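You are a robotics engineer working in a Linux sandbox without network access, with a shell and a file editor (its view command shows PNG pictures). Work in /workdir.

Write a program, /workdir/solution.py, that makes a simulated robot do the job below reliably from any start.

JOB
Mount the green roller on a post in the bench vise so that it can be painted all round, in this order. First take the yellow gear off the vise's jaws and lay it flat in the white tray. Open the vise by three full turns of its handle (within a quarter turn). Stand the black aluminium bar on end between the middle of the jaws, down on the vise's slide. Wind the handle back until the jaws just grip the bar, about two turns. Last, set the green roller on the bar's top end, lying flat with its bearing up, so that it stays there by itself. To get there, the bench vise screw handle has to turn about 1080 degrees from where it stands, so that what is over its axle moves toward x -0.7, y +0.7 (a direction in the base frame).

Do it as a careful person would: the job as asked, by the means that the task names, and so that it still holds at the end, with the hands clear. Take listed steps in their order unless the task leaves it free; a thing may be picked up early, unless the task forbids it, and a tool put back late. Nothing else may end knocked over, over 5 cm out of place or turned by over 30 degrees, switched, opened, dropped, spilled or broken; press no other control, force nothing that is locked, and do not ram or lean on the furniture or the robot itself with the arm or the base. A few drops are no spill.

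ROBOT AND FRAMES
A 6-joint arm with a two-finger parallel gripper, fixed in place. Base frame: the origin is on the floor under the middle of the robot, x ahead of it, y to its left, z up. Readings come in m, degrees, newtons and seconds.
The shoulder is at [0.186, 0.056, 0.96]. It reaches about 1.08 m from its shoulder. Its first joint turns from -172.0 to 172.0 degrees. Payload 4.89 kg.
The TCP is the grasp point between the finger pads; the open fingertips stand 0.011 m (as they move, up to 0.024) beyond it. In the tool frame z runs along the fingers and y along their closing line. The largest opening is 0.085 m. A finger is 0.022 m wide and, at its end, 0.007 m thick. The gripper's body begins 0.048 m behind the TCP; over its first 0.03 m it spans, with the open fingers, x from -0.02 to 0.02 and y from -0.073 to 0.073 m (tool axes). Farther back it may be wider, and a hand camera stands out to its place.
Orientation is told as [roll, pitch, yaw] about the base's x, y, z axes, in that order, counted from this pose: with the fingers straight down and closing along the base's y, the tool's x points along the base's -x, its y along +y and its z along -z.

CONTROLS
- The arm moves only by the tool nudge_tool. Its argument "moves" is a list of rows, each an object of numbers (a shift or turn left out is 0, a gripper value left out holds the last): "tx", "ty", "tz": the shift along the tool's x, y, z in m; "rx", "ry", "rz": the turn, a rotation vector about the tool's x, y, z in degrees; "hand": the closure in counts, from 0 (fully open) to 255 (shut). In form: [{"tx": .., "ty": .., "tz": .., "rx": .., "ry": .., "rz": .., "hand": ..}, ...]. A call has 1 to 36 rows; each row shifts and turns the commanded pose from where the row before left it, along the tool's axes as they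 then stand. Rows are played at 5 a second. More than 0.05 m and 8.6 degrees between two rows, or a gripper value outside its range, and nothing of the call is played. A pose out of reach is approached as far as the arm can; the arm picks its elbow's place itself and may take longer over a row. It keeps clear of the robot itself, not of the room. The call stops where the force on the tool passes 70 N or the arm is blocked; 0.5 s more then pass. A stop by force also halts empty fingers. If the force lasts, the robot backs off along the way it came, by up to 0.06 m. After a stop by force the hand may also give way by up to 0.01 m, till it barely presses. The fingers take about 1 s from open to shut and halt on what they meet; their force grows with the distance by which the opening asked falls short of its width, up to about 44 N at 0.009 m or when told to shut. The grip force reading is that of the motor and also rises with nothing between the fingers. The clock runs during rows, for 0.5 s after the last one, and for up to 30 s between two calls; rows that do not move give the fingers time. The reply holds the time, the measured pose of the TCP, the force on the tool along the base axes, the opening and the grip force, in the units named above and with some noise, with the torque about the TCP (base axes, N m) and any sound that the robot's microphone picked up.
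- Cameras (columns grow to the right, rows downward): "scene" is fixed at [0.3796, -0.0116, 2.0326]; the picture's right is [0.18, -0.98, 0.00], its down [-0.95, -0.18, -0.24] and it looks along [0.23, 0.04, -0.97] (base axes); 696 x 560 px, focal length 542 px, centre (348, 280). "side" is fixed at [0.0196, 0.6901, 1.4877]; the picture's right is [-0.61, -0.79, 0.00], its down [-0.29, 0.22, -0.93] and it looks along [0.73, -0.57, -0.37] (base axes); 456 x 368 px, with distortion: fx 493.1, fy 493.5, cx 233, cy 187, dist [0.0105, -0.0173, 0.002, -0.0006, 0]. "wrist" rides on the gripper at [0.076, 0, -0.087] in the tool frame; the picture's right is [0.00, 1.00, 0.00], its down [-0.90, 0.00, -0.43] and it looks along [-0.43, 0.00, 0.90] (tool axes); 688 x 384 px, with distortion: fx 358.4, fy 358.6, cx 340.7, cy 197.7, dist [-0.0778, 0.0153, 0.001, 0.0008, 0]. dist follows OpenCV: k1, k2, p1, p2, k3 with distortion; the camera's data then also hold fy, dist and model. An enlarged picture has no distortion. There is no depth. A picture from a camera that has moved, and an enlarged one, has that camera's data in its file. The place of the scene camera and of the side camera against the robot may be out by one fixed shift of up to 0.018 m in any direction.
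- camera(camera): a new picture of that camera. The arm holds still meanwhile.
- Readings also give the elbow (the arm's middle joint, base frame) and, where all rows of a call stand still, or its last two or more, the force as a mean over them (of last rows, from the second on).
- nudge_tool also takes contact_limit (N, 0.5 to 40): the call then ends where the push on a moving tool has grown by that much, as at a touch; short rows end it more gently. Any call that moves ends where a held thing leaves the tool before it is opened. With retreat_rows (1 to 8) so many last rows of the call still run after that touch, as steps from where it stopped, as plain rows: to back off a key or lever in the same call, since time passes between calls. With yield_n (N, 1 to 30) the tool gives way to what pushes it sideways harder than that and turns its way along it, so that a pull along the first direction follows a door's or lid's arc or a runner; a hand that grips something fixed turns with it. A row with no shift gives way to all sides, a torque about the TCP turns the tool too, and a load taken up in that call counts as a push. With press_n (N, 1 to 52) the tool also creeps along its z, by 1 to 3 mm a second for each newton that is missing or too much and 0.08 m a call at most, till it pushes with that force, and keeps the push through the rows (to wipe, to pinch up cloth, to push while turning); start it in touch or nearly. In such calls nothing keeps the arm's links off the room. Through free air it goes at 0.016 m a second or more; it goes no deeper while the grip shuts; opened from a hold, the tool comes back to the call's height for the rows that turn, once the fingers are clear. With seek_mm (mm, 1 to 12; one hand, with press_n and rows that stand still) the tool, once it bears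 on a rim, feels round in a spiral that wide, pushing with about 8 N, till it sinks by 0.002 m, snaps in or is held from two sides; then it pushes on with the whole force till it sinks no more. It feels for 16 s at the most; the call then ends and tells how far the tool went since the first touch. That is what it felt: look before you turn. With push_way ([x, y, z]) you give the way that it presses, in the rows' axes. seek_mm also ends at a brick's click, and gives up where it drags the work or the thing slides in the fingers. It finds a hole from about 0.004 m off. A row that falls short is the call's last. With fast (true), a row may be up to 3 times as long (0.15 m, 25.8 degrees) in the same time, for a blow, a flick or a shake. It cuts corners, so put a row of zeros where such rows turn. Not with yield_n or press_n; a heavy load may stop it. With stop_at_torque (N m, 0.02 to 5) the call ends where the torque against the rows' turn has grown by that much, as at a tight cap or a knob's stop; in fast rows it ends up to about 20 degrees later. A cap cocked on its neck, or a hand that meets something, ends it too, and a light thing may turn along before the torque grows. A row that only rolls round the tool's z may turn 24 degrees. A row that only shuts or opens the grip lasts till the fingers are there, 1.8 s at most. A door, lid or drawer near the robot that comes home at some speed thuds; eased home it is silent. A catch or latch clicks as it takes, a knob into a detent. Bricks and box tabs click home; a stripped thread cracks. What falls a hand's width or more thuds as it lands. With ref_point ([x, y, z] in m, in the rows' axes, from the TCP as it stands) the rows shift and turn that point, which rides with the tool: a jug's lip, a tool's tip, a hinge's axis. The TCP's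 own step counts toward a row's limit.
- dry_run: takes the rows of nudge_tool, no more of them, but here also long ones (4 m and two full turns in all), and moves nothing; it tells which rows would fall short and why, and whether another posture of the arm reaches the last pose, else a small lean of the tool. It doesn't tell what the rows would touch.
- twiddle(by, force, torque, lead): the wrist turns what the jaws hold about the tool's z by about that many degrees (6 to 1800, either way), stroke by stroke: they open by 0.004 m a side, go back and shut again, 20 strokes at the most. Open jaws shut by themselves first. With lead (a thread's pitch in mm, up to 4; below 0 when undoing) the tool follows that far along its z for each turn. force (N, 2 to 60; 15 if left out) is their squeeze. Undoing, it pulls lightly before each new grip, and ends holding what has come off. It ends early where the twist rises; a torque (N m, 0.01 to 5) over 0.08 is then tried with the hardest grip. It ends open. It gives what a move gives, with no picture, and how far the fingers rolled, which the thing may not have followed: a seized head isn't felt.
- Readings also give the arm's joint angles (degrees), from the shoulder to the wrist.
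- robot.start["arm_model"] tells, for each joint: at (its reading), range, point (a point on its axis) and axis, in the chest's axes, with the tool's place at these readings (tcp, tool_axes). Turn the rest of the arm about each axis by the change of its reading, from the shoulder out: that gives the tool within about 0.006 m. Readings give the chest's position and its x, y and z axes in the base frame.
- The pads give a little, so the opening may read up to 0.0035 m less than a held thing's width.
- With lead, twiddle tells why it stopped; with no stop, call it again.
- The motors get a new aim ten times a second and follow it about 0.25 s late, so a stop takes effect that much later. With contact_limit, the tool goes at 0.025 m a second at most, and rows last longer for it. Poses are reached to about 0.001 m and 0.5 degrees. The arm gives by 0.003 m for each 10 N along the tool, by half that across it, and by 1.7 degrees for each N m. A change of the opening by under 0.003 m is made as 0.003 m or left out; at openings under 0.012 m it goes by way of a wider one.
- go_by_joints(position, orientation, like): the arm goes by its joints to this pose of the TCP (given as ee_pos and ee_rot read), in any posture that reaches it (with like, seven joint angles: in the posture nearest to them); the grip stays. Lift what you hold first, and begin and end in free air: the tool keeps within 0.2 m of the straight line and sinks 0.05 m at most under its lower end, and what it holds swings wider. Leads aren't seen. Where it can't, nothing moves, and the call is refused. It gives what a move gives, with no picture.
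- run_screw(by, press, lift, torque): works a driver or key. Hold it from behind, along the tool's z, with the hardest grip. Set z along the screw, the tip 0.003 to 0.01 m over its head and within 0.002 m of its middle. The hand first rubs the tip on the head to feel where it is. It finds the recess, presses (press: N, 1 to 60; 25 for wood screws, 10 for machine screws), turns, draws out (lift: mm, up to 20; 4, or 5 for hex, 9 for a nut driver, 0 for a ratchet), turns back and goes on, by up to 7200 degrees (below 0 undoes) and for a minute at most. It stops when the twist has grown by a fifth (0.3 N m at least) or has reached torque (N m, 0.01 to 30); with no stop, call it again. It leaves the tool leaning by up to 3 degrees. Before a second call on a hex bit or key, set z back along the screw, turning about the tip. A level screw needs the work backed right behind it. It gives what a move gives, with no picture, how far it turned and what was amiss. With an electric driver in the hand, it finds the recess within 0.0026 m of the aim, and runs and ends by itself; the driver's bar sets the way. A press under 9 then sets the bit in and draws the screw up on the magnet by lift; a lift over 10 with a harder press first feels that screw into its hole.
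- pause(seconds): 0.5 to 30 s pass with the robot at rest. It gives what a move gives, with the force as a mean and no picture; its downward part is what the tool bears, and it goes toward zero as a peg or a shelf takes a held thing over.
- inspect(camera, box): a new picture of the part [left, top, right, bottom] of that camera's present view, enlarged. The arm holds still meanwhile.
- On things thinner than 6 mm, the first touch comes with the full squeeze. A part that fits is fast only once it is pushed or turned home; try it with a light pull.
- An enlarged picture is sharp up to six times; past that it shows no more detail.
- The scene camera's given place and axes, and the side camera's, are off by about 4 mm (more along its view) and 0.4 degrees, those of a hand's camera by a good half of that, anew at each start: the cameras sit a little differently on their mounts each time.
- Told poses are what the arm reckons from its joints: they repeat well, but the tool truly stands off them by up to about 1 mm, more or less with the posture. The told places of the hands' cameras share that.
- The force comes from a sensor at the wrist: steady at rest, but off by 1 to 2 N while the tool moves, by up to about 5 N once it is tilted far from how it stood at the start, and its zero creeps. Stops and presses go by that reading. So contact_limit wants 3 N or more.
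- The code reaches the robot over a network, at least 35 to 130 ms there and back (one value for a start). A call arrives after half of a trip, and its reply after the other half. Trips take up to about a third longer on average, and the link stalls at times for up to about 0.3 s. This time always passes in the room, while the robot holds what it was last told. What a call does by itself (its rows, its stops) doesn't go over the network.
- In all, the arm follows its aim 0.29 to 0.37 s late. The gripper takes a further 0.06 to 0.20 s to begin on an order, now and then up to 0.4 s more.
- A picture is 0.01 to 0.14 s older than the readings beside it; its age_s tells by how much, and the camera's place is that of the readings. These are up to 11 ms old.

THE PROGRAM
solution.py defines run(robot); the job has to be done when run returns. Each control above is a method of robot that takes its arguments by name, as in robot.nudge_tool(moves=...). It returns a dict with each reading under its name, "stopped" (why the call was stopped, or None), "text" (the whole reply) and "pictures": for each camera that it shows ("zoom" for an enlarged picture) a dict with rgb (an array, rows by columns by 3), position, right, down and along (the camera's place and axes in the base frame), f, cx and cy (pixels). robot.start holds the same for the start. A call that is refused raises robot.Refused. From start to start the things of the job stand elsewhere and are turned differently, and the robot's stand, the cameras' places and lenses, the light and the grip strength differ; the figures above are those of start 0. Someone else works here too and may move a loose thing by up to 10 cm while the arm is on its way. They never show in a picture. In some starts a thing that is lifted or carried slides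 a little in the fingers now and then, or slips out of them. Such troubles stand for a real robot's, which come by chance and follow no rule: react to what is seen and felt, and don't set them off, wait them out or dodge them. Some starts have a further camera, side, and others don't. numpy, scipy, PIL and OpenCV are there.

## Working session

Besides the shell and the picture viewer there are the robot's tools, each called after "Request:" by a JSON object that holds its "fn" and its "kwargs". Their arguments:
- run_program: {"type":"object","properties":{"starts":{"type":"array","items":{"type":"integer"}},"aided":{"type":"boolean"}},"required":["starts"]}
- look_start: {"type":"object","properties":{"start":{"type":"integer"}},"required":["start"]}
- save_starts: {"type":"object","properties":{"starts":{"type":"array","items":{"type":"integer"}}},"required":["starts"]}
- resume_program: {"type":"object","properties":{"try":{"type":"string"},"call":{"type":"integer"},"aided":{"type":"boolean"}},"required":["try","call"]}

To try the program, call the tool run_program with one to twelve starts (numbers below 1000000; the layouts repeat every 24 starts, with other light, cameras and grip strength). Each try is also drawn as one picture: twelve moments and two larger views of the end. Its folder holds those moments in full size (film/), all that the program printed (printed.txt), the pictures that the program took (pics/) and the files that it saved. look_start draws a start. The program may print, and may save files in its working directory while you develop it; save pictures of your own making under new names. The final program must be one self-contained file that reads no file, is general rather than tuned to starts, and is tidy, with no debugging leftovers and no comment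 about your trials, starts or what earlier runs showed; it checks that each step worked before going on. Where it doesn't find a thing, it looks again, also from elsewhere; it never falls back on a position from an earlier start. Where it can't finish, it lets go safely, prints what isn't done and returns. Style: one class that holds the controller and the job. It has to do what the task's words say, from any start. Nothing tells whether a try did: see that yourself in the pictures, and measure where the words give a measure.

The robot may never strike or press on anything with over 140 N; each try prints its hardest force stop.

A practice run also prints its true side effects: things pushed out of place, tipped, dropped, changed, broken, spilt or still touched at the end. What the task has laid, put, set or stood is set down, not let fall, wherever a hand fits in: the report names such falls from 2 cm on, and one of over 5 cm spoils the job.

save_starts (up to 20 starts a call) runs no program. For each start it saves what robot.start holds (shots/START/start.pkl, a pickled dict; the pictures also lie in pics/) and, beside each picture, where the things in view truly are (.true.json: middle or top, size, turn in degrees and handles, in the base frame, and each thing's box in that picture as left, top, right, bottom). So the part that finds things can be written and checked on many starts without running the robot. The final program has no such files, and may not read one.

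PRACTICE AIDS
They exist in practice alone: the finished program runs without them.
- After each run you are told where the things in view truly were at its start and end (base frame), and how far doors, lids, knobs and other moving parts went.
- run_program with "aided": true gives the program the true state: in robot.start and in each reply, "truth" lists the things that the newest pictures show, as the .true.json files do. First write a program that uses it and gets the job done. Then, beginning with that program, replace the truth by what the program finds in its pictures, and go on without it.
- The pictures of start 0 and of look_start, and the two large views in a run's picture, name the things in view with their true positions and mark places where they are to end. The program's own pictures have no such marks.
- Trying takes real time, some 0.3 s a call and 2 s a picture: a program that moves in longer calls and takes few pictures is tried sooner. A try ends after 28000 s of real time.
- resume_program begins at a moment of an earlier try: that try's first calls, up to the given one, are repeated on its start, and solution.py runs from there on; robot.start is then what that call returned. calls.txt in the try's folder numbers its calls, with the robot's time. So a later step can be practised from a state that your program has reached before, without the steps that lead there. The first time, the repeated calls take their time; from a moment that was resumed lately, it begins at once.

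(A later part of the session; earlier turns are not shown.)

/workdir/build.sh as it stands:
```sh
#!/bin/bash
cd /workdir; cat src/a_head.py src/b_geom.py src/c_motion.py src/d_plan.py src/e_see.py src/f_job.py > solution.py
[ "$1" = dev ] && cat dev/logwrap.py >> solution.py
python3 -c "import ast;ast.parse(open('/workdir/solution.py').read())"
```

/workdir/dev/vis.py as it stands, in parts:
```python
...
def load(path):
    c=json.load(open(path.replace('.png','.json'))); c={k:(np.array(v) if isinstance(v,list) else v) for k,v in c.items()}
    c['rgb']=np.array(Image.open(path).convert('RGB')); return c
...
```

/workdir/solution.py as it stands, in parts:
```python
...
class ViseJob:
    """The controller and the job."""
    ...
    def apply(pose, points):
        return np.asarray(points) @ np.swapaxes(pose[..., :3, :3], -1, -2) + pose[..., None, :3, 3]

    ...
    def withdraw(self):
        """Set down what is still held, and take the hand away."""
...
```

```bash
cd /workdir; python3 dev/brief.py 018 | grep -v "push$"; tail -n 16 runs/018_start17/log.txt | cut -c1-220; tail -n 8 runs/018_start19/log.txt | cut -c1-220; tail -8 runs/018_start17/calls.txt | cut -c1-200; ls runs/018_start17/pics | grep png | tr '\n' ' '
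```

```text
== 17 cal 0.53 err 0.1,2.4,-0.2 |gear LOST#20 
== 18 cal 0.46 err 0.5,1.7,-0.3 |gear LOST#20 |gear dz0.2 gap17.5 gap29.3 MOVED-bar |bar dz4.2 |bar LOST#86 |bar dz0.4 post0.52 post0.44 |roller dz1.4 
     push 0.9 0.4 0.6 1.1 2.2 2.5 1.9 2.7 3.6
== 19 cal 0.56 err -1.0,1.0,-0.3 
== 20 cal 0.49 err 0.7,2.6,-0.1 |gear LOST#26 |gear dz0.9 gap17.4 gap29.1 |bar slid slid dz-1.2 post0.53 post0.57 |roller dz0.1 
     push 1.2 1.0 1.9 1.7 1.7 2.1 2.2 3.5 3.9
== 21 cal 0.57 err 0.2,0.0,-0.4 |gear dz0.3 gap17.1 gap29.0 |bar slid dz-1.9 |bar dz0.5 post0.45 post0.55 |roller dz0.5 
     push 1.1 0.4 0.2 2.1 2.0 2.8 2.4 3.1 3.1
== 22 cal 0.46 err 0.1,0.4,-0.1 |gear dz7.3 gap17.7 gap29.3 |bar dz0.0 post0.51 post0.45 MOVED-roller |roller dz-0.0 
     push 1.2 0.7 1.1 2.1 2.6 3.2 2.7 3.3 3.5
== 23 cal 0.46 err -0.5,0.6,-0.2 |gear dz0.4 gap17.5 gap29.2 |bar dz-0.8 post0.50 post0.37 |roller dz1.0 
     push 0.4 1.4 1.3 0.7 2.0 1.7 2.5 0.9 3.0
 #9 [27] find tray -> P[-607.2    7.8  885. ] y180 t0.0  (1.2s)
     #11 [34] look_at [0.0024 0.0052 1.042 ] gear -> wrist tool P[  17.1  -21.3 1149.5] y120 t24.9 (0.1s)
     #11 [34] search gear -> (P[   1.3    5.3 1042. ] y0 t0.0, 0.903)  (0.1s)
   #11 [34] find gear -> P[   1.3    5.3 1042. ] y0 t0.0  (0.2s)
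   #11 [34] plan_transfer gear -> (P[   5.5   -4.8 1074.5] y112 t51.0, arr(34, 4, 4), P[-597.8    2.3  921.5] y150 t51.0, True)  (0.6s)
     #14 [38] refine gear P[   1.3    5.3 1042. ] y0 t0.0 -> (P[  -0.4    5.3 1042. ] y0 t0.0, 0.8529)  (0.0s)
   #14 [38] has_moved gear -> False  (0.1s)
 #16 [42] take gear -> (arr(34, 4, 4), P[-597.8    2.3  921.5] y150 t51.0, True) grip [-18.5   0.   28.9] load P[   1.4    5.  1042.1] y-67 t0.3 gap 0.0164 23.7N (0.9s)
   #18 STOP stopped in row 29: the held thing left the tool; the commanded pose is [ 0.   0.  -0.8] 0.0
   #20 [53] has_lost_load -> True  (0.0s)
 #20 [53] deliver -> False  (0.0s)
     #23 [56] look_at [-0.5132  0.0072  0.885 ] gear -> wrist tool P[-470.5  -17.2  987.1] y150 t34.9 (0.1s)
     #23 [56] search gear -> (P[-442.7   17.8  885. ] y0 t0.0, 0.8266)  (0.1s)
     #25 [58] look_at [-0.4427  0.0178  0.885 ] gear -> wrist tool P[-417.1    3.4  993.4] y150 t25.1 (0.1s)
     #25 [58] search gear -> (P[-443.    18.7  885. ] y0 t0.0, 0.9013)  (0.1s)
   #25 [58] find gear -> P[-443.    18.7  885. ] y0 t0.0  (0.3s)
   #23 [54] search tray -> (P[-687.8   -4.6  885. ] y26 t0.0, 0.4561)  (1.9s)
   #24 [54] search tray -> (P[-689.6   -0.4  885. ] y25 t0.0, 0.6589)  (3.2s)
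   #25 [54] look_at [-0.6896 -0.0004  0.885 ] tray -> wrist tool P[-546.3  -42.4  961.6] y150 t58.2 (0.0s)
   #25 [54] search tray -> (P[-686.9   -4.1  885. ] y26 t0.0, 0.5801)  (1.8s)
 #25 [54] find tray -> P[-686.9   -4.1  885. ] y26 t0.0  (27.6s)
     #27 [66] look_at [0.0027 0.0047 1.042 ] gear -> wrist tool P[  23.9  -17.1 1150.2] y135 t25.0 (0.1s)
     #27 [66] search gear -> (P[   4.     4.7 1042. ] y0 t0.0, 0.9135)  (0.1s)
   #27 [66] find gear -> P[   4.     4.7 1042. ] y0 t0.0  (0.2s)
19 51.2 s pause
20 52.6 s nudge_tool
21 54.9 s nudge_tool
22 56.2 s nudge_tool
23 56.3 s camera
24 57.7 s nudge_tool
25 57.7 s camera
26 60.7 s nudge_tool
000_scene.png 000_side.png 000_wrist.png 001_scene.png 004_wrist.png 007_wrist.png 009_wrist.png 012_wrist.png 015_wrist.png 018_wrist.png 030_wrist.png 032_wrist.png 
```

View /workdir/runs/018_start17/film.png

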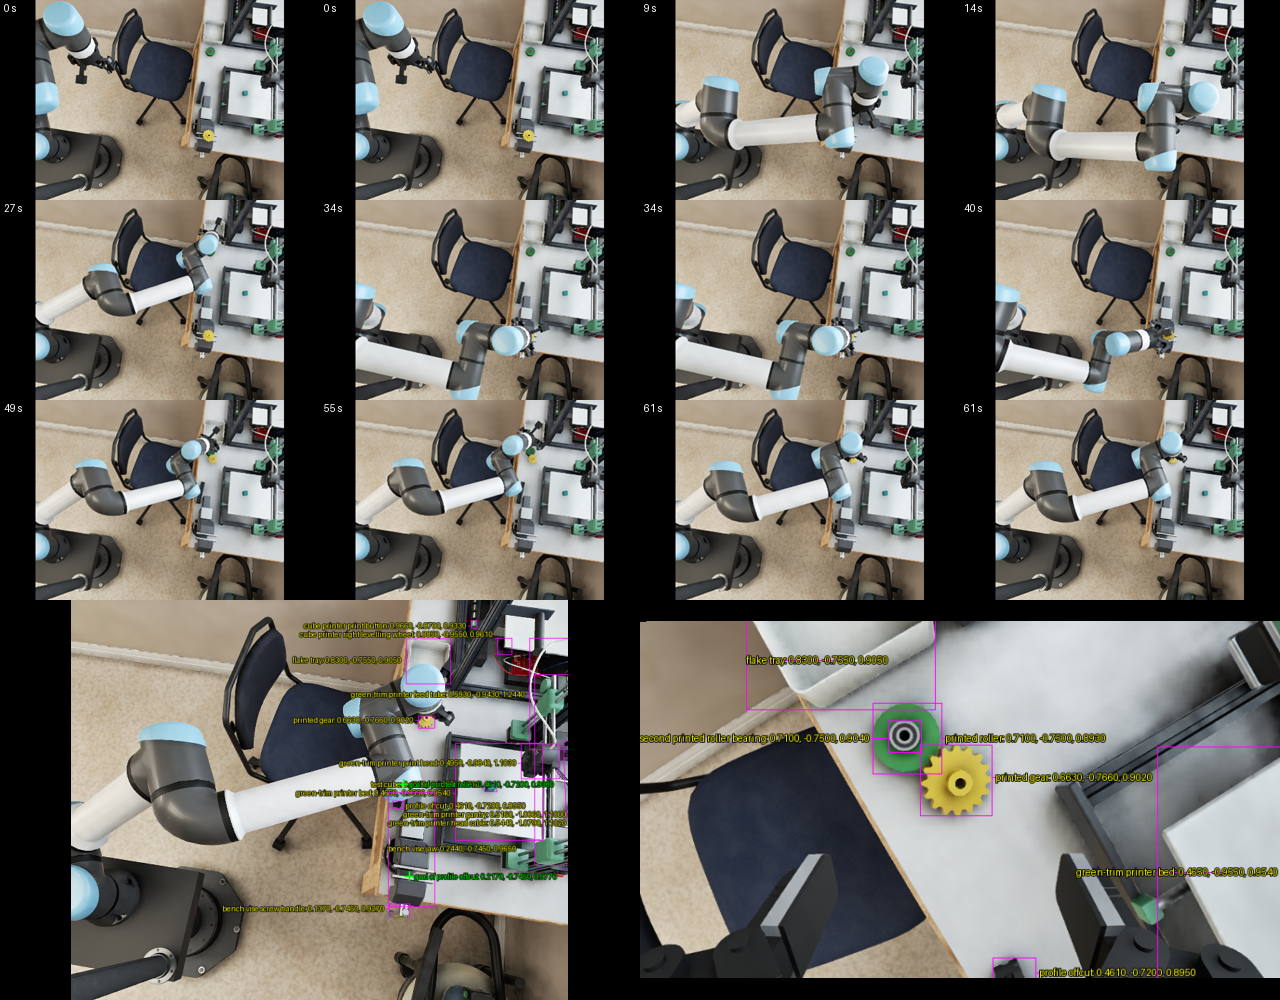

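```bash
cd /workdir && for r in 018_start18 018_start20 018_start22; do echo == $r; grep -E "take |left the tool|find (gear|bar) |plan_transfer|lower" runs/$r/log.txt | cut -c1-215; done; grep -l "left the tool" runs/*/calls.txt runs/*/printed.txt runs/*/log.txt 2>/dev/null; grep -h "take gear" runs/01[4-8]*/log.txt | sed 's/.*t\([0-9]*\).0, True) grip \[\(.*\)\] load.*gap/\1 \2/' | cut -c1-50 | tr '\n' ';'
```

```text
== 018_start18
   #11 [34] find gear -> P[   3.4    5.1 1042. ] y0 t0.0  (0.3s)
   #11 [34] plan_transfer gear -> (P[   0.2   -2.5 1076.2] y-112 t41.0, arr(34, 4, 4), P[-598.7    4.3  923.2] y-30 t41.0, True)  (1.2s)
 #16 [46] take gear -> (arr(34, 4, 4), P[-598.7    4.3  923.2] y-30 t41.0, True) grip [16.2  0.  31.2] load P[   3.9    4.8 1042.2] y67 t0.2 gap 0.0164 36.1N (1.6s)
   #18 STOP stopped in row 23: the held thing left the tool; the commanded pose is [-0.6 -0.4 -1.6] 0.0
   #25 [65] find gear -> P[-355.3    5.1  885. ] y0 t0.0  (0.4s)
   #25 [65] plan_transfer gear -> (P[-353.2   -2.8  919.2] y-75 t41.0, arr(15, 4, 4), P[-598.7    4.3  923.2] y-30 t41.0, True)  (0.7s)
 #30 [76] take gear -> (arr(15, 4, 4), P[-598.7    4.3  923.2] y-30 t41.0, True) grip [16.2 -0.  31.2] load P[-355.2    4.8  885.3] y105 t0.1 gap 0.0177 35.6N (1.2s)
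   #35 [87] lower P[-598.7    4.3  923.2] y-30 t41.0 -> True dz 0.2 (0.0s)
 #40 [97] find gear -> P[-608.1    8.4  889. ] y0 t0.0  (0.2s)
   #55 [152] find bar -> P[-246.1  -11.5  895. ] y43 t0.0  (0.9s)
   #55 [152] plan_transfer bar -> (P[-281.1  -44.1  913. ] y43 t30.0, arr(40, 4, 4), P[  14.   -18.  1072.9] y-90 t60.0, True)  (0.2s)
   #63 [164] find bar -> P[-176.9   23.9  895. ] y43 t0.0  (2.4s)
   #63 [164] plan_transfer bar -> (P[-220.8  -12.6  912.4] y50 t45.4, arr(16, 4, 4), P[-343.9  -36.5  912.4] y50 t45.4, False)  (0.5s)
 #68 [175] take bar -> (arr(16, 4, 4), P[-343.9  -36.5  912.4] y50 t45.4, False) grip [27.9  0.9 52.8] load P[-176.4   23.5  893.9] y43 t0.4 gap 0.0200 36.5N (4.8s)
   #72 [182] lower P[-343.9  -36.5  912.4] y50 t45.4 -> True dz 4.2 (0.0s)
   #77 [189] find bar -> P[-298.1    0.5  895. ] y42 t0.0  (1.1s)
   #77 [189] plan_transfer bar -> (P[-333.9  -31.3  913. ] y42 t30.0, arr(39, 4, 4), P[  14.   -18.  1072.9] y-90 t60.0, True)  (0.2s)
 #82 [198] take bar -> (arr(39, 4, 4), P[  14.   -18.  1072.9] y-90 t60.0, True) grip [32.5 -0.  39.6] load P[-298.3    0.7  894.8] y42 t0.3 gap 0.0200 36.2N (1.7s)
   #84 STOP stopped in row 1: the held thing left the tool; the commanded pose is  [ 1.1 -0.1 -3.1] 0.0
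   #89 [208] find bar -> P[-300.    -0.4  895. ] y43 t0.0  (1.2s)
   #89 [208] plan_transfer bar -> (P[-335.2  -32.9  913. ] y43 t30.0, arr(40, 4, 4), P[  14.   -18.  1072.9] y-90 t60.0, True)  (0.2s)
 #94 [217] take bar -> (arr(40, 4, 4), P[  14.   -18.  1072.9] y-90 t60.0, True) grip [32.5  0.  39.6] load P[-299.9   -0.9  895.7] y43 t0.2 gap 0.0200 35.5N (1.8s)
   #100 [234] lower P[  14.   -18.  1072.9] y-90 t60.0 -> True dz 0.4 (0.0s)
   #130 [308] plan_transfer roller -> (P[-484.7    1.5  909.8] y-60 t20.0, arr(29, 4, 4), P[  10.4   -2.6 1109.8] y-90 t20.0, True)  (0.7s)
 #135 [319] take roller -> (arr(29, 4, 4), P[  10.4   -2.6 1109.8] y-90 t20.0, True) grip [ 5.9  0.  24.2] load P[-486.6    3.3  886.2] y120 t0.3 gap 0.0499 34.5N (0.9s)
   #141 [333] lower P[  10.4   -2.6 1109.8] y-90 t20.0 -> True dz 1.4 (0.0s)
== 018_start20
   #17 [51] find gear -> P[   1.6    4.8 1042. ] y0 t0.0  (0.2s)
   #17 [51] plan_transfer gear -> (P[  -3.1   -3.3 1075.5] y-120 t46.0, arr(34, 4, 4), P[-603.2  -12.   922.5] y-15 t46.0, True)  (0.8s)
 #22 [62] take gear -> (arr(34, 4, 4), P[-603.2  -12.   922.5] y-15 t46.0, True) grip [17.6 -0.  30. ] load P[   1.6    5.4 1042.2] y60 t0.0 gap 0.0172 44.4N (1.1s)
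   #24 STOP stopped in row 22: the held thing left the tool; the commanded pose is [-0.9 -1.   0. ] 0.0
   #29 [79] find gear -> P[-358.7   27.4  885. ] y0 t0.0  (0.2s)
   #29 [79] plan_transfer gear -> (P[-357.5   18.1  918.5] y-83 t46.0, arr(15, 4, 4), P[-603.2  -12.   922.5] y-15 t46.0, True)  (0.5s)
 #34 [90] take gear -> (arr(15, 4, 4), P[-603.2  -12.   922.5] y-15 t46.0, True) grip [17.6  0.  30. ] load P[-358.1   28.   885.5] y97 t0.2 gap 0.0172 43.8N (0.8s)
   #40 [103] lower P[-603.2  -12.   922.5] y-15 t46.0 -> True dz 0.9 (0.0s)
 #45 [114] find gear -> P[-614.5  -10.1  889. ] y0 t0.0  (0.2s)
   #60 [170] find bar -> P[-336.2  -21.4  895. ] y42 t0.0  (1.2s)
   #60 [170] plan_transfer bar -> (P[-370.   -52.3  913.1] y42 t20.0, arr(40, 4, 4), P[  14.   -18.1 1070.9] y-90 t70.0, True)  (0.2s)
 #65 [183] take bar -> (arr(40, 4, 4), P[  14.   -18.1 1070.9] y-90 t70.0, True) grip [37.   0.  32.7] load P[-336.2  -21.4  893.9] y42 t0.2 gap 0.0201 43.4N (1.8s)
   #77 [207] lower P[  14.   -18.  1076.3] y-90 t63.7 -> True dz -1.2 (0.0s)
   #107 [279] plan_transfer roller -> (P[-486.7    1.1  909.8] y120 t20.0, arr(29, 4, 4), P[   8.5   -3.4 1109.8] y7 t20.0, True)  (0.6s)
 #113 [296] take roller -> (arr(29, 4, 4), P[   8.5   -3.4 1109.8] y7 t20.0, True) grip [-5.9  0.  24.2] load P[-488.5    4.   885. ] y-60 t0.2 gap 0.0502 43.3N (0.9s)
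   #118 [307] lower P[   8.5   -3.4 1109.8] y7 t20.0 -> True dz 0.1 (0.0s)
== 018_start22
   #11 [36] find gear -> P[   3.2    4.3 1042. ] y0 t0.0  (0.2s)
   #11 [36] plan_transfer gear -> (P[  -0.4   -4.3 1075.5] y-112 t46.0, arr(34, 4, 4), P[-598.2    5.   922.5] y-30 t46.0, True)  (0.9s)
 #16 [47] take gear -> (arr(34, 4, 4), P[-598.2    5.   922.5] y-30 t46.0, True) grip [17.6 -0.  30. ] load P[   3.     3.6 1042.4] y67 t0.1 gap 0.0164 41.0N (1.1s)
   #22 [61] lower P[-598.2    5.   922.5] y-30 t46.0 -> True dz 7.3 (0.0s)
 #27 [72] find gear -> P[-608.2    9.7  889. ] y0 t0.0  (0.2s)
   #43 [128] find bar -> P[-343.7   30.8  895. ] y17 t0.0  (1.2s)
   #43 [128] plan_transfer bar -> (P[-384.    18.8  910.7] y17 t0.0, arr(35, 4, 4), P[  14.   -15.7 1067. ] y-121 t90.0, True)  (0.2s)
 #48 [143] take bar -> (arr(35, 4, 4), P[  14.   -15.7 1067. ] y-121 t90.0, True) grip [42.   0.  15.7] load P[-343.8   30.6  895. ] y17 t0.1 gap 0.0200 41.2N (1.7s)
   #53 [159] lower P[  14.   -15.7 1067. ] y-121 t90.0 -> True dz 0.0 (0.0s)
   #83 [236] plan_transfer roller -> (P[-485.6    1.8  909.8] y-60 t20.0, arr(29, 4, 4), P[  10.4   -2.5 1109.8] y-90 t20.0, True)  (0.6s)
   #91 [251] plan_transfer roller -> (P[-428.7  -20.   908.8] y30 t10.0, arr(27, 4, 4), P[  11.8    0.2 1108.8] y-0 t10.0, True)  (0.7s)
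 #96 [264] take roller -> (arr(27, 4, 4), P[  11.8    0.2 1108.8] y-0 t10.0, True) grip [ 2.8 -0.  23.7] load P[-429.5  -21.   885. ] y-150 t0.1 gap 0.0501 39.5N (1.9s)
   #101 [275] lower P[  11.8    0.2 1108.8] y-0 t10.0 -> True dz -0.0 (0.0s)
runs/012_start12/printed.txt
runs/012_start4/printed.txt
runs/008_start1/log.txt
runs/008_start8/log.txt
runs/011_start12/log.txt
runs/011_start4/log.txt
runs/012_start12/log.txt
runs/012_start4/log.txt
runs/016_start4/log.txt
runs/017_start12/log.txt
runs/018_start17/log.txt
runs/018_start18/log.txt
runs/018_start20/log.txt
35 -14.3  -0.   32.5 0.0179 44.2N (0.9s);46 17.6  0.  30.  0.0171 27.0N (2.4s);35 -14.3  -0.   32.5 0.0169 34.0N (2.3s);46 17.6 -0.  30.  0.0177 42.5N (2.2s);20 -8.3 -0.  34.4 0.0172 26.0N (2.4s);41 16.2  0.  31.2 0.0177 39.9N (2.7s);20 -8.3  0.  34.4 0.0180 34.2N (1.9s);35 -14.3  -0.   32.5 0.0180 28.0N (1.3s);41 16.2 -0.  31.2 0.0173 27.0N (1.5s);41 16.2  0.  31.2 0.0171 26.4N (1.4s);41 -16.2  -0.   31.2 0.0175 44.7N (1.0s);46 17.6 -0.  30.  0.0165 43.2N (1.4s);20 -8.3 -0.  34.4 0.0172 25.9N (2.1s);41 16.2  0.  31.2 0.0177 39.6N (1.3s);28 -11.6   0.   33.7 0.0165 43.8N (2.0s);28 -11.6  -0.   33.7 0.0172 38.4N (1.6s);28 -11.6  -0.   33.7 0.0175 30.8N (1.7s);41 -16.2   0.   31.2 0.0173 31.2N (1.3s);41 -16.2   0.   31.2 0.0175 26.9N (1.4s);35 -14.3  -0.   32.5 0.0173 28.7N (1.3s);46 17.6 -0.  30.  0.0171 20.3N (2.6s);51 -18.5   0.   28.9 0.0164 23.7N (0.9s);41 16.2  0.  31.2 0.0164 36.1N (1.6s);41 16.2 -0.  31.2 0.0177 35.6N (1.2s);46 17.6 -0.  30.  0.0172 44.4N (1.1s);46 17.6  0.  30.  0.0172 43.8N (0.8s);35 -14.3   0.   32.5 0.0179 30.0N (1.3s);46 17.6 -0.  30.  0.0164 41.0N (1.1s);41 16.2  0.  31.2 0.0176 34.2N (1.3s);
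```

```bash
cd /workdir && cat > dev/droptest.py <<'E'


# ---- development: drops on purpose
_run = run
def run(robot):
    rng = np.random.default_rng(int(1e4 * abs(robot.start["pictures"]["scene"]["position"][0])) + SEED)
    state = dict(job=None, armed=False, left=dict(DROPS), last=None, truth={})
    out = open('drops.txt', 'w')
    KEY = {"gear": "printed gear", "bar": "profile offcut", "roller": "printed roller"}
    class Dropper:
        def __getattr__(s, k):
            v = getattr(robot, k)
            if k not in ('nudge_tool', 'camera'): return v
            def call(**kw):
                j = state['job']
                if k == 'nudge_tool' and state['armed'] and j.held and len(kw['moves']) > 7 and len(kw) == 1:
                    state['armed'] = False; name = j.held[0]; state['left'][name] -= 1
                    rows = kw['moves']; r = int(rng.integers(0, len(rows) - 2)); n = len(rows)
                    rows = rows[:r + 4]; rows[r]['hand'] = int(255 * (1 - (j.WIDTH[name] + 0.008) / 0.085))
                    reply = dict(v(moves=rows)); reply['stopped'] = 'the held thing left the tool (on purpose)'
                    print(f"\nDROP {name} row {r}/{n}", end=' ', file=out, flush=True); state['last'] = name; state['truth'].pop(KEY[name], None)
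                    return reply
                reply = v(**kw)
                for t in reply.get('truth') or []: state['truth'][t['name']] = t
                return reply
            return call
    deliver, find, take = ViseJob.deliver, ViseJob.find, ViseJob.take
    def deliver2(j, path, release, to_goal):
        state['job'] = j; state['armed'] = to_goal and state['left'][j.held[0]] > 0
        return deliver(j, path, release, to_goal)
    def tell(j, name):
        t = state['truth'].get(KEY[name])
        return 'unseen' if t is None else str((1000 * j.apply(np.linalg.inv(j.vise), [t['centre']])[0]).round().astype(int))
    def find2(j, name):
        try: pose = find(j, name)
        except RuntimeError:
            if state['last'] == name: print('true', tell(j, name), end=' ', file=out, flush=True)
            raise
        if state['last'] == name:
            print('true', tell(j, name), 'seen', (1000 * pose[:3, 3]).round().astype(int), f"t{np.degrees(np.arccos(np.clip(pose[2, 2], -1, 1))):.0f}", f"@{j.reading['time']:.0f}s", end=' ', file=out, flush=True); state['last'] = None
        return pose
    def take2(j, name):
        r = take(j, name); print('taken' + '' * r[-1] + '-aside' * (not r[-1]), end=' ', file=out, flush=True); return r
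    ViseJob.deliver, ViseJob.find, ViseJob.take = deliver2, find2, take2
    def tolerant(step, then=None):
        inner = getattr(ViseJob, step)
        def outer(j):
            try: inner(j); print(step, 'OK', end=' ', file=out, flush=True)
            except RuntimeError as e:
                print('FAIL', e, end=' ', file=out, flush=True); j.withdraw()
                if then: then(j)
        setattr(ViseJob, step, outer)
    def no_bar(j): j.post = np.array([0.014, 0, 1.085]); state['left']['roller'] = 1
    tolerant('clear_jaws'); tolerant('stand_bar', no_bar); tolerant('mount_roller')
    ViseJob.close_vise = lambda j: None
    _run(Dropper()); print(file=out); out.close()
E
cat > drop.sh <<'E'
#!/bin/bash
cd /workdir; ./build.sh dev; echo -e "\nSEED, DROPS = $1, dict(gear=$2, bar=$3, roller=$4)" >> solution.py; cat dev/droptest.py >> solution.py
E
chmod +x drop.sh; ./drop.sh 1 3 3 3; python3 - <<'E'
import json; print([ {k:v for k,v in t.items()} for t in json.load(open('/workdir/shots/0/pics/000_scene.true.json'))['things'] if t['name'] in ('printed gear','profile offcut','printed roller')])
E
```

```text
[{'name': 'printed gear', 'centre': [0.615, -0.092, 1.051], 'size': [0.052, 0.052, 0.018], 'yaw': -135.0, 'tilt': 0, 'foot_top_z': [1.042, 1.06], 'box': [400, 287, 429, 315]}, {'name': 'profile offcut', 'centre': [0.867, 0.181, 0.895], 'size': [0.12, 0.02, 0.02], 'yaw': -162.0, 'tilt': 0, 'foot_top_z': [0.885, 0.905], 'box': [295, 160, 311, 213]}, {'name': 'printed roller', 'centre': [0.962, 0.255, 0.893], 'size': [0.05, 0.05, 0.016], 'yaw': -135.0, 'tilt': 0, 'foot_top_z': [0.885, 0.901], 'box': [269, 133, 291, 156]}]
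```

Request:
{"fn": "run_program", "kwargs": {"starts": [0,2,6,7], "aided": true}}

```text
start 0: the program ran to its end; ended at 179 s after 74 calls; force stops 0; side effects: roller tipped; gear was dropped, not set down; roller was dropped, not set down; printed gear was let fall 8 cm into its place; picture: runs/019_start0/film.png
truly, at the start (base frame, m): printed gear middle [0.615, -0.092, 1.051], turned -135.0 degrees; flake tray top [1.05, 0.336, 0.889], turned -45.0 degrees; bench vise screw handle middle [0.553, -0.147, 0.927], turned to 360.0 degrees (shut -1080.0, open 5400.0); profile offcut middle [0.867, 0.181, 0.895], turned -162.0 degrees; bench vise jaws top [0.61, -0.091, 0.977], turned -135.0 degrees; printed roller middle [0.962, 0.255, 0.893], turned -135.0 degrees
truly, at the end (base frame, m): 
truly, parts that move: bench vise screw handle turns from -1080 (shut) to 5400 (open) degrees: 360 at the start, 360 to 360 on the way, 360 at the end; bench vise jaw slides from -12 (shut) to 60 (open) mm: 4 at the start, 4 to 4 on the way, 4 at the end; green-trim printer print button slides from 0 (shut) to 3 (open) mm: -0 at the start, -0 to -0 on the way, -0 at the end; green-trim printer home button slides from 0 (shut) to 3 (open) mm: -0 at the start, -0 to -0 on the way, -0 at the end; green-trim printer unload button slides from 0 (shut) to 3 (open) mm: -0 at the start, -0 to -0 on the way, -0 at the end; green-trim printer print head slides from -80 (shut) to 140 (open) mm: 0 at the start, 0 to 0 on the way, 0 at the end; green-trim printer load button slides from 0 (shut) to 3 (open) mm: -0 at the start, -0 to -0 on the way, -0 at the end; green-trim printer heat button slides from 0 (shut) to 3 (open) mm: -0 at the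 start, -0 to -0 on the way, -0 at the end
The roller is mounted on the bar.

start 2: the program ran to its end; ended at 850 s after 402 calls; force stops 0; side effects: printed gear was let fall 4 cm into its place; picture: runs/019_start2/film.png
truly, at the start (base frame, m): printed gear middle [0.65, 0.02, 1.051], turned -90.0 degrees; flake tray top [0.648, 0.714, 0.889], turned 148.0 degrees; bench vise screw handle middle [0.645, -0.064, 0.927], turned to 360.0 degrees (shut -1080.0, open 5400.0); profile offcut middle [0.648, 0.325, 0.895], turned 77.0 degrees; bench vise jaws top [0.645, 0.017, 0.977], turned -90.0 degrees; printed roller middle [0.65, 0.51, 0.893], turned -90.0 degrees
truly, at the end (base frame, m): 
truly, parts that move: bench vise screw handle turns from -1080 (shut) to 5400 (open) degrees: 360 at the start, 360 to 360 on the way, 360 at the end; bench vise jaw slides from -12 (shut) to 60 (open) mm: 4 at the start, 4 to 4 on the way, 4 at the end; green-trim printer print button slides from 0 (shut) to 3 (open) mm: -0 at the start, -0 to -0 on the way, -0 at the end; green-trim printer home button slides from 0 (shut) to 3 (open) mm: -0 at the start, -0 to -0 on the way, -0 at the end; green-trim printer unload button slides from 0 (shut) to 3 (open) mm: -0 at the start, -0 to -0 on the way, -0 at the end; green-trim printer print head slides from -80 (shut) to 140 (open) mm: 0 at the start, 0 to 0 on the way, 0 at the end; green-trim printer load button slides from 0 (shut) to 3 (open) mm: -0 at the start, -0 to -0 on the way, -0 at the end; green-trim printer heat button slides from 0 (shut) to 3 (open) mm: -0 at the start, -0 to -0 on the way, -0 at the end
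The roller is mounted on the bar.

start 6: the program ran to its end; ended at 670 s after 306 calls; force stops 0; side effects: gear doesn't lie flat; picture: runs/019_start6/film.png
truly, at the start (base frame, m): printed gear middle [0.545, -0.375, 1.051], turned -135.0 degrees; flake tray top [1.005, 0.089, 0.889], turned 119.0 degrees; bench vise screw handle middle [0.482, -0.43, 0.927], turned to 360.0 degrees (shut -1080.0, open 5400.0); profile offcut middle [0.799, -0.082, 0.895], turned -120.0 degrees; bench vise jaws top [0.539, -0.373, 0.977], turned -135.0 degrees; printed roller middle [0.891, -0.028, 0.893], turned -135.0 degrees
truly, at the end (base frame, m): printed gear middle [0.805, -0.136, 0.904], turned -107.0 degrees; flake tray top [1.005, 0.089, 0.889], turned 119.0 degrees; bench vise screw handle middle [0.472, -0.437, 0.927], turned to 1437.6 degrees (shut -1080.0, open 5400.0); profile offcut middle [0.799, -0.082, 0.895], turned -120.0 degrees; bench vise jaws top [0.539, -0.373, 0.977], turned -135.0 degrees; printed roller middle [0.913, -0.048, 0.893], turned 149.0 degrees; second printed roller bearing middle [0.913, -0.048, 0.904], slid to 0.0 (shut 0.0, open 0.006); flake tray middle [1.005, 0.089, 0.905], turned 119.0 degrees; cube printer power switch middle [1.106, -0.003, 0.936], turned to -12.0 degrees (shut -12.0, open 12.0); cube printer right levelling wheel middle [1.16, -0.049, 0.961], turned to 180.0 degrees (shut 0.0, open 270.0); cube printer print button middle [1.157, 0.068, 0.933], slid to -0.0 (shut 0.0, open 0.003); test cube middle [0.842, -0.325, 0.973], turned -125.0 degrees; green-trim printer feed tube middle [0.945, -0.247, 1.244]; green-trim printer print head middle [0.904, -0.346, 1.103], slid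 to 0.0 (shut -0.08, open 0.14); green-trim printer gantry middle [0.934, -0.346, 1.1], slid to -0.0 (shut -0.09, open 0.095); cube printer home button middle [1.176, 0.087, 0.933], slid to -0.0 (shut 0.0, open 0.003)
truly, parts that move: bench vise screw handle turns from -1080 (shut) to 5400 (open) degrees: 360 at the start, 360 to 1437.6 on the way, 1437.6 at the end; bench vise jaw slides from -12 (shut) to 60 (open) mm: 4 at the start, 4 to 16 on the way, 16 at the end; green-trim printer print button slides from 0 (shut) to 3 (open) mm: -0 at the start, -0 to -0 on the way, -0 at the end; green-trim printer home button slides from 0 (shut) to 3 (open) mm: -0 at the start, -0 to -0 on the way, -0 at the end; green-trim printer unload button slides from 0 (shut) to 3 (open) mm: -0 at the start, -0 to -0 on the way, -0 at the end; green-trim printer print head slides from -80 (shut) to 140 (open) mm: 0 at the start, 0 to 0 on the way, 0 at the end; green-trim printer load button slides from 0 (shut) to 3 (open) mm: -0 at the start, -0 to -0 on the way, -0 at the end; green-trim printer heat button slides from 0 (shut) to 3 (open) mm: -0 at the start, -0 to -0 on the way, -0 at the end
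The roller is mounted on the bar.

start 7: the program ran to its end; ended at 254 s after 108 calls; force stops 0; side effects: profile on the floor; profile was dropped, not set down; gear doesn't lie flat; picture: runs/019_start7/film.png
truly, at the start (base frame, m): printed gear middle [0.6, 0.27, 1.051], turned -90.0 degrees; flake tray top [0.6, 0.874, 0.889], turned 167.0 degrees; bench vise screw handle middle [0.595, 0.186, 0.927], turned to 360.0 degrees (shut -1080.0, open 5400.0); profile offcut middle [0.562, 0.628, 0.895], turned -110.0 degrees; printed roller middle [0.6, 0.76, 0.893], turned -90.0 degrees; bench vise jaw middle [0.595, 0.294, 0.965], slid to 0.004 (shut -0.012, open 0.06)
truly, at the end (base frame, m): printed gear middle [0.604, 0.714, 0.902], turned -94.0 degrees; flake tray top [0.6, 0.874, 0.889], turned 167.0 degrees; bench vise screw handle middle [0.594, 0.174, 0.927], turned to 1438.5 degrees (shut -1080.0, open 5400.0); profile offcut middle [0.544, 0.44, 0.01], turned -83.0 degrees; bench vise jaws top [0.595, 0.267, 0.977], turned -90.0 degrees; printed roller middle [0.6, 0.76, 0.893], turned -90.0 degrees; second printed roller bearing middle [0.6, 0.76, 0.904], slid to 0.0 (shut 0.0, open 0.006); flake tray middle [0.6, 0.874, 0.905], turned 167.0 degrees; cube printer power switch middle [0.735, 0.93, 0.936], turned to -12.0 degrees (shut -12.0, open 12.0); green-trim printer feed tube middle [0.793, 0.643, 1.244]; cube printer right levelling wheel middle [0.805, 0.935, 0.961], turned to 180.0 degrees (shut 0.0, open 270.0); test cube middle [0.775, 0.515, 0.973], turned -80.0 degrees; cube printer print button middle [0.721, 1.016, 0.933], slid to -0.0 (shut 0.0, open 0.003); green-trim printer print head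 middle [0.834, 0.545, 1.103], slid to 0.0 (shut -0.08, open 0.14); green-trim printer gantry middle [0.856, 0.565, 1.1], slid to -0.0 (shut -0.09, open 0.095); green-trim printer bed middle [0.805, 0.515, 0.954], slid to -0.0 (shut -0.02, open 0.12)
truly, parts that move: bench vise screw handle turns from -1080 (shut) to 5400 (open) degrees: 360 at the start, 360 to 1438.5 on the way, 1438.5 at the end; bench vise jaw slides from -12 (shut) to 60 (open) mm: 4 at the start, 4 to 16 on the way, 16 at the end; green-trim printer print button slides from 0 (shut) to 3 (open) mm: -0 at the start, -0 to -0 on the way, -0 at the end; green-trim printer home button slides from 0 (shut) to 3 (open) mm: -0 at the start, -0 to -0 on the way, -0 at the end; green-trim printer unload button slides from 0 (shut) to 3 (open) mm: -0 at the start, -0 to -0 on the way, -0 at the end; green-trim printer print head slides from -80 (shut) to 140 (open) mm: 0 at the start, 0 to 0 on the way, 0 at the end; green-trim printer load button slides from 0 (shut) to 3 (open) mm: -0 at the start, -0 to -0 on the way, -0 at the end; green-trim printer heat button slides from 0 (shut) to 3 (open) mm: -0 at the start, -0 to -0 on the way, -0 at the end
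The roller is mounted on the bar.
```

```bash
cd /workdir; for i in 0 2 6 7; do echo "== $i"; cat runs/019_start$i/drops.txt; done; sed -n '/has_lost_load/,$p' runs/019_start0/log.txt | cut -c1-170 | head -40
```

```text
== 0
taken 
DROP gear row 12/32 true unseen seen [-351   21  885] t0 @58s FAIL the arm cannot bring the gear from where it lies to its place FAIL the arm cannot bring the bar from where it lies to its place taken 
DROP roller row 24/28 true unseen FAIL the roller is not to be found 
== 2
taken 
DROP gear row 31/36 true [-578    7  894] seen [-577    5  885] t0 @66s taken 
DROP gear row 3/8 true unseen seen [-557  -31  885] t0 @106s FAIL the fingers get no hold of the gear taken 
DROP bar row 6/29 true unseen seen [-324  -14  895] t0 @285s taken 
DROP bar row 3/22 true unseen seen [-321  -19  895] t0 @310s taken 
DROP bar row 11/19 true unseen FAIL the bar is not to be found taken 
DROP roller row 6/28 true unseen seen [-377   -7  885] t0 @401s taken taken taken taken taken FAIL the roller does not stay in its place 
== 6
taken 
DROP gear row 15/35 true [-289    6  894] seen [-287    4  885] t0 @67s taken 
DROP gear row 3/20 true [-351   18  904] seen [-348   16  885] t0 @88s FAIL the arm cannot bring the gear from where it lies to its place FAIL the bar is not to be found taken 
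DROP roller row 18/28 true [-175    0  973] seen [-175   -1  965] t0 @212s taken taken taken taken taken FAIL the roller does not stay in its place 
== 7
taken 
DROP gear row 18/33 true [-326    2  894] seen [-325    0  885] t0 @59s taken 
DROP gear row 8/15 true [-441    6  902] seen [-443    5  885] t0 @88s FAIL the arm cannot bring the gear from where it lies to its place taken 
DROP bar row 9/35 true [-302  -22  895] seen [-302  -22  895] t0 @170s taken 
DROP bar row 13/35 true [-166  -52   10] FAIL the bar is not to be found FAIL the arm cannot bring the roller from where it lies to its place 
   #20 [53] has_lost_load -> True  (0.0s)
 #20 [53] deliver -> False  (0.0s)
     #23 [56] look_at [-0.2948  0.0001  0.885 ] gear -> wrist tool P[-264.5    0.1  994.3] y180 t25.1 (0.1s)
     #23 [56] search gear -> (P[-353.4   22.3  885. ] y0 t0.0, 0.8442)  (0.1s)
     #25 [58] look_at [-0.3534  0.0223  0.885 ] gear -> wrist tool P[-324.5   14.7  993.3] y165 t24.8 (0.1s)
     #25 [58] search gear -> (P[-351.4   21.4  885. ] y0 t0.0, 0.8056)  (0.1s)
   #25 [58] find gear -> P[-351.4   21.4  885. ] y0 t0.0  (0.4s)
 #26 [64] plan_crank -> [ 8  0 76  0]  (0.1s)
   #28 [67] look_at (0.008, 0, 1.042) -> wrist tool P[  33.8   14.8 1151.5] y-150 t25.1 (0.1s)
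 #28 [67] look_at_gap -> 0.0175  (0.1s)
 #35 [102] wind -> None  (0.3s)
   #39 [110] look_at (0.014, 0, 1.042) -> wrist tool P[  22.1   30.  1150.4] y-105 t25.0 (0.2s)
 #39 [110] look_at_gap -> 0.0291  (0.2s)
     #41 [115] look_at [-0.3686 -0.0103  0.895 ] bar -> wrist tool P[-354.3   16.  1004.5] y-120 t25.1 (0.1s)
     #41 [115] search bar -> (P[-368.5  -12.1  895. ] y153 t0.0, 0.7671)  (1.1s)
   #41 [115] find bar -> P[-368.5  -12.1  895. ] y153 t0.0  (1.2s)
     #44 [122] look_at [-0.4877  0.0048  0.885 ] roller -> wrist tool P[-458.9   12.7  993.8] y-165 t24.7 (0.1s)
     #44 [122] search roller -> (P[-487.1    2.6  885. ] y0 t0.0, 0.964)  (0.1s)
   #44 [122] find roller -> P[-487.1    2.6  885. ] y0 t0.0  (0.1s)
   #44 [122] plan_transfer roller -> (P[-484.4    3.   909.8] y-173 t20.0, arr(29, 4, 4), P[  13.3    2.6 1109.8] y-75 t20.0, True)  (0.6s)
     #47 [126] refine roller P[-487.1    2.6  885. ] y0 t0.0 -> (P[-487.     2.9  885. ] y0 t0.0, 0.964)  (0.0s)
   #47 [126] has_moved roller -> False  (0.1s)
 #49 [130] take roller -> (arr(29, 4, 4), P[  13.3    2.6 1109.8] y-75 t20.0, True) grip [-5.9  0.  24.2] load P[-485.8    3.4  886.1] y8 t0.1 gap 0.0497 42.6N (0.9s)
   #51 STOP the held thing left the tool (on purpose) [-0.6  0.8 -1.8] 0.0576
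   #53 [142] has_lost_load -> True  (0.0s)
 #53 [142] deliver -> False  (0.0s)
     #56 [147] look_at [ 0.013  -0.0022  0.885 ] roller -> wrist tool P[  71.3   98.9 1010.7] y-120 t58.0 (0.1s)
     #56 [147] search roller -> (None, 0)  (0.0s)
     #57 [147] search roller -> (None, 0)  (0.0s)
     #59 [150] look_at [-0.02   0.1    0.885] roller -> wrist tool P[-17.9  92.2 997.9] y-75 t4.9 (0.1s)
     #59 [150] search roller -> (None, 0)  (0.0s)
     #60 [150] search roller -> (None, 0)  (0.0s)
     #62 [154] look_at [-0.22   0.     0.885] roller -> wrist tool P[-234.7   24.7  993.9] y-60 t25.0 (0.1s)
     #62 [154] search roller -> (None, 0)  (0.0s)
     #63 [154] search roller -> (None, 0)  (0.0s)
     #65 [158] look_at [-0.42   0.     0.885] roller -> wrist tool P[-399.    20.9  994. ] y-135 t25.0 (0.1s)
     #65 [158] search roller -> (None, 0)  (0.0s)
     #66 [158] search roller -> (None, 0)  (0.0s)
     #68 [163] look_at [-0.62   0.     0.885] roller -> wrist tool P[-572.7  -11.6  988.3] y165 t35.2 (0.1s)
     #68 [163] search roller -> (None, 0)  (0.0s)
```

```bash
cd /workdir && cat > dev/pics.py <<'E'
import glob,re,sys,numpy as np,cv2
from PIL import Image
def timeline(run):
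    ts=[float(l.split()[1]) for l in open(f'/workdir/runs/{run}/calls.txt') if l.split()[-1]=='camera']
    fs=[f for f in sorted(glob.glob(f'/workdir/runs/{run}/pics/*.png'),key=lambda f:int(f.split('/')[-1].split('_')[0])) if '/000_' not in f]
    return list(zip(ts,fs))
def at(run,t,cam='wrist'): return min((x for x in timeline(run) if cam in x[1].split('/')[-1]),key=lambda x:abs(x[0]-t))[1]
def crops(items,out='/workdir/v/a.png',cols=4,box=(48,348,194,494),scale=1):
    ims=[]
    for f,label in items:
        im=np.array(Image.open(f).convert('RGB'))[box[0]:box[1],box[2]:box[3]].copy(); im=cv2.resize(im,None,fx=scale,fy=scale,interpolation=cv2.INTER_AREA)
        cv2.putText(im,label,(3,14),0,.45,(255,0,0),1); ims.append(im)
    while len(ims)%cols: ims.append(0*ims[0])
    Image.fromarray(np.vstack([np.hstack(ims[k:k+cols]) for k in range(0,len(ims),cols)])).save(out)
E
python3 - <<'E'
import sys; sys.path.insert(0,'/workdir/dev')
from pics import *
import re
L=[('019_start0',58),('019_start2',106),('019_start6',88),('019_start7',88),('019_start6',212),('019_start0',147)]
for r in ('019_start2','019_start6'):
    t=open(f'/workdir/runs/{r}/log.txt').read()
    print(r,re.findall(r'\[(\d+)\] search bar -> .*, (\S+)\)',t)[-14:])
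E
grep -A12 "on purpose" runs/019_start2/log.txt | sed -n '/#1[0-9][0-9] STOP the held/,$p' | cut -c1-150 | sed -n '28,44p'
```

```text
019_start2 [('308', '0.717'), ('310', '0.7806'), ('339', '0.1607'), ('339', '0'), ('344', '0'), ('344', '0'), ('350', '0'), ('350', '0'), ('354', '0'), ('354', '0'), ('358', '0.4477'), ('361', '0.6749'), ('361', '0'), ('369', '0.2424')]
019_start6 [('0', '0.8221'), ('146', '0'), ('146', '0'), ('153', '0'), ('153', '0'), ('158', '0'), ('158', '0'), ('163', '0'), ('163', '0'), ('167', '0.2354'), ('167', '0'), ('176', '0')]
   #146 [331] has_lost_load -> True  (0.0s)
 #146 [331] deliver -> False  (0.0s)
     #149 [339] look_at [-0.0565 -0.0061  0.885 ] bar -> wrist tool P[ -84.9  -57.2 1045.5] y60 t35.1 (0.1s)
     #149 [339] search bar -> (P[ -4.   98.9 895. ] y24 t0.0, 0.1607)  (0.8s)
     #150 [339] search bar -> (P[-896.3  -57.   895. ] y-1 t0.0, 0)  (1.0s)
     #152 [344] look_at [-0.02   0.1    0.885] bar -> wrist tool P[   0.7  121.5 1054.2] y45 t4.8 (0.1s)
     #152 [344] search bar -> (P[-164.5   56.   895. ] y-9 t0.0, 0)  (0.7s)
     #153 [344] search bar -> (P[-883.   -57.2  895. ] y-1 t0.0, 0)  (1.3s)
     #155 [350] look_at [-0.22   0.     0.885] bar -> wrist tool P[-234.1  -26.8 1053.2] y60 t25.1 (0.1s)
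     #155 [350] search bar -> (P[-169.8   75.5  895. ] y2 t0.0, 0)  (0.9s)
     #156 [350] search bar -> (P[-859.8  -57.5  895. ] y-1 t0.0, 0)  (1.1s)
     #158 [354] look_at [-0.42   0.     0.885] bar -> wrist tool P[-428.7  -28.3  994.2] y75 t24.9 (0.1s)
--
   #176 STOP the held thing left the tool (on purpose) [ 0.3  0.2 -0.3] 0.058
   #178 [396] has_lost_load -> True  (0.0s)
 #178 [396] deliver -> False  (0.0s)
     #181 [400] look_at [-0.308   0.0022  0.885 ] roller -> wrist tool P[-279.2   10.8  994.4] y-165 t25.3 (0.1s)
```

```bash
cd /workdir && python3 - <<'E'
import sys; sys.path.insert(0,'/workdir/dev')
from pics import *
L=[('019_start0',58),('019_start2',106),('019_start6',88),('019_start7',88),('019_start6',212),('019_start0',147),('019_start2',350),('019_start2',358),('019_start2',361),('019_start6',146),('019_start2',339),('019_start0',154)]
crops([(at(r,t),f'{r[4:]} {t}') for r,t in L],box=(20,364,140,548),scale=.72)
E
```

```text
(no output)
```

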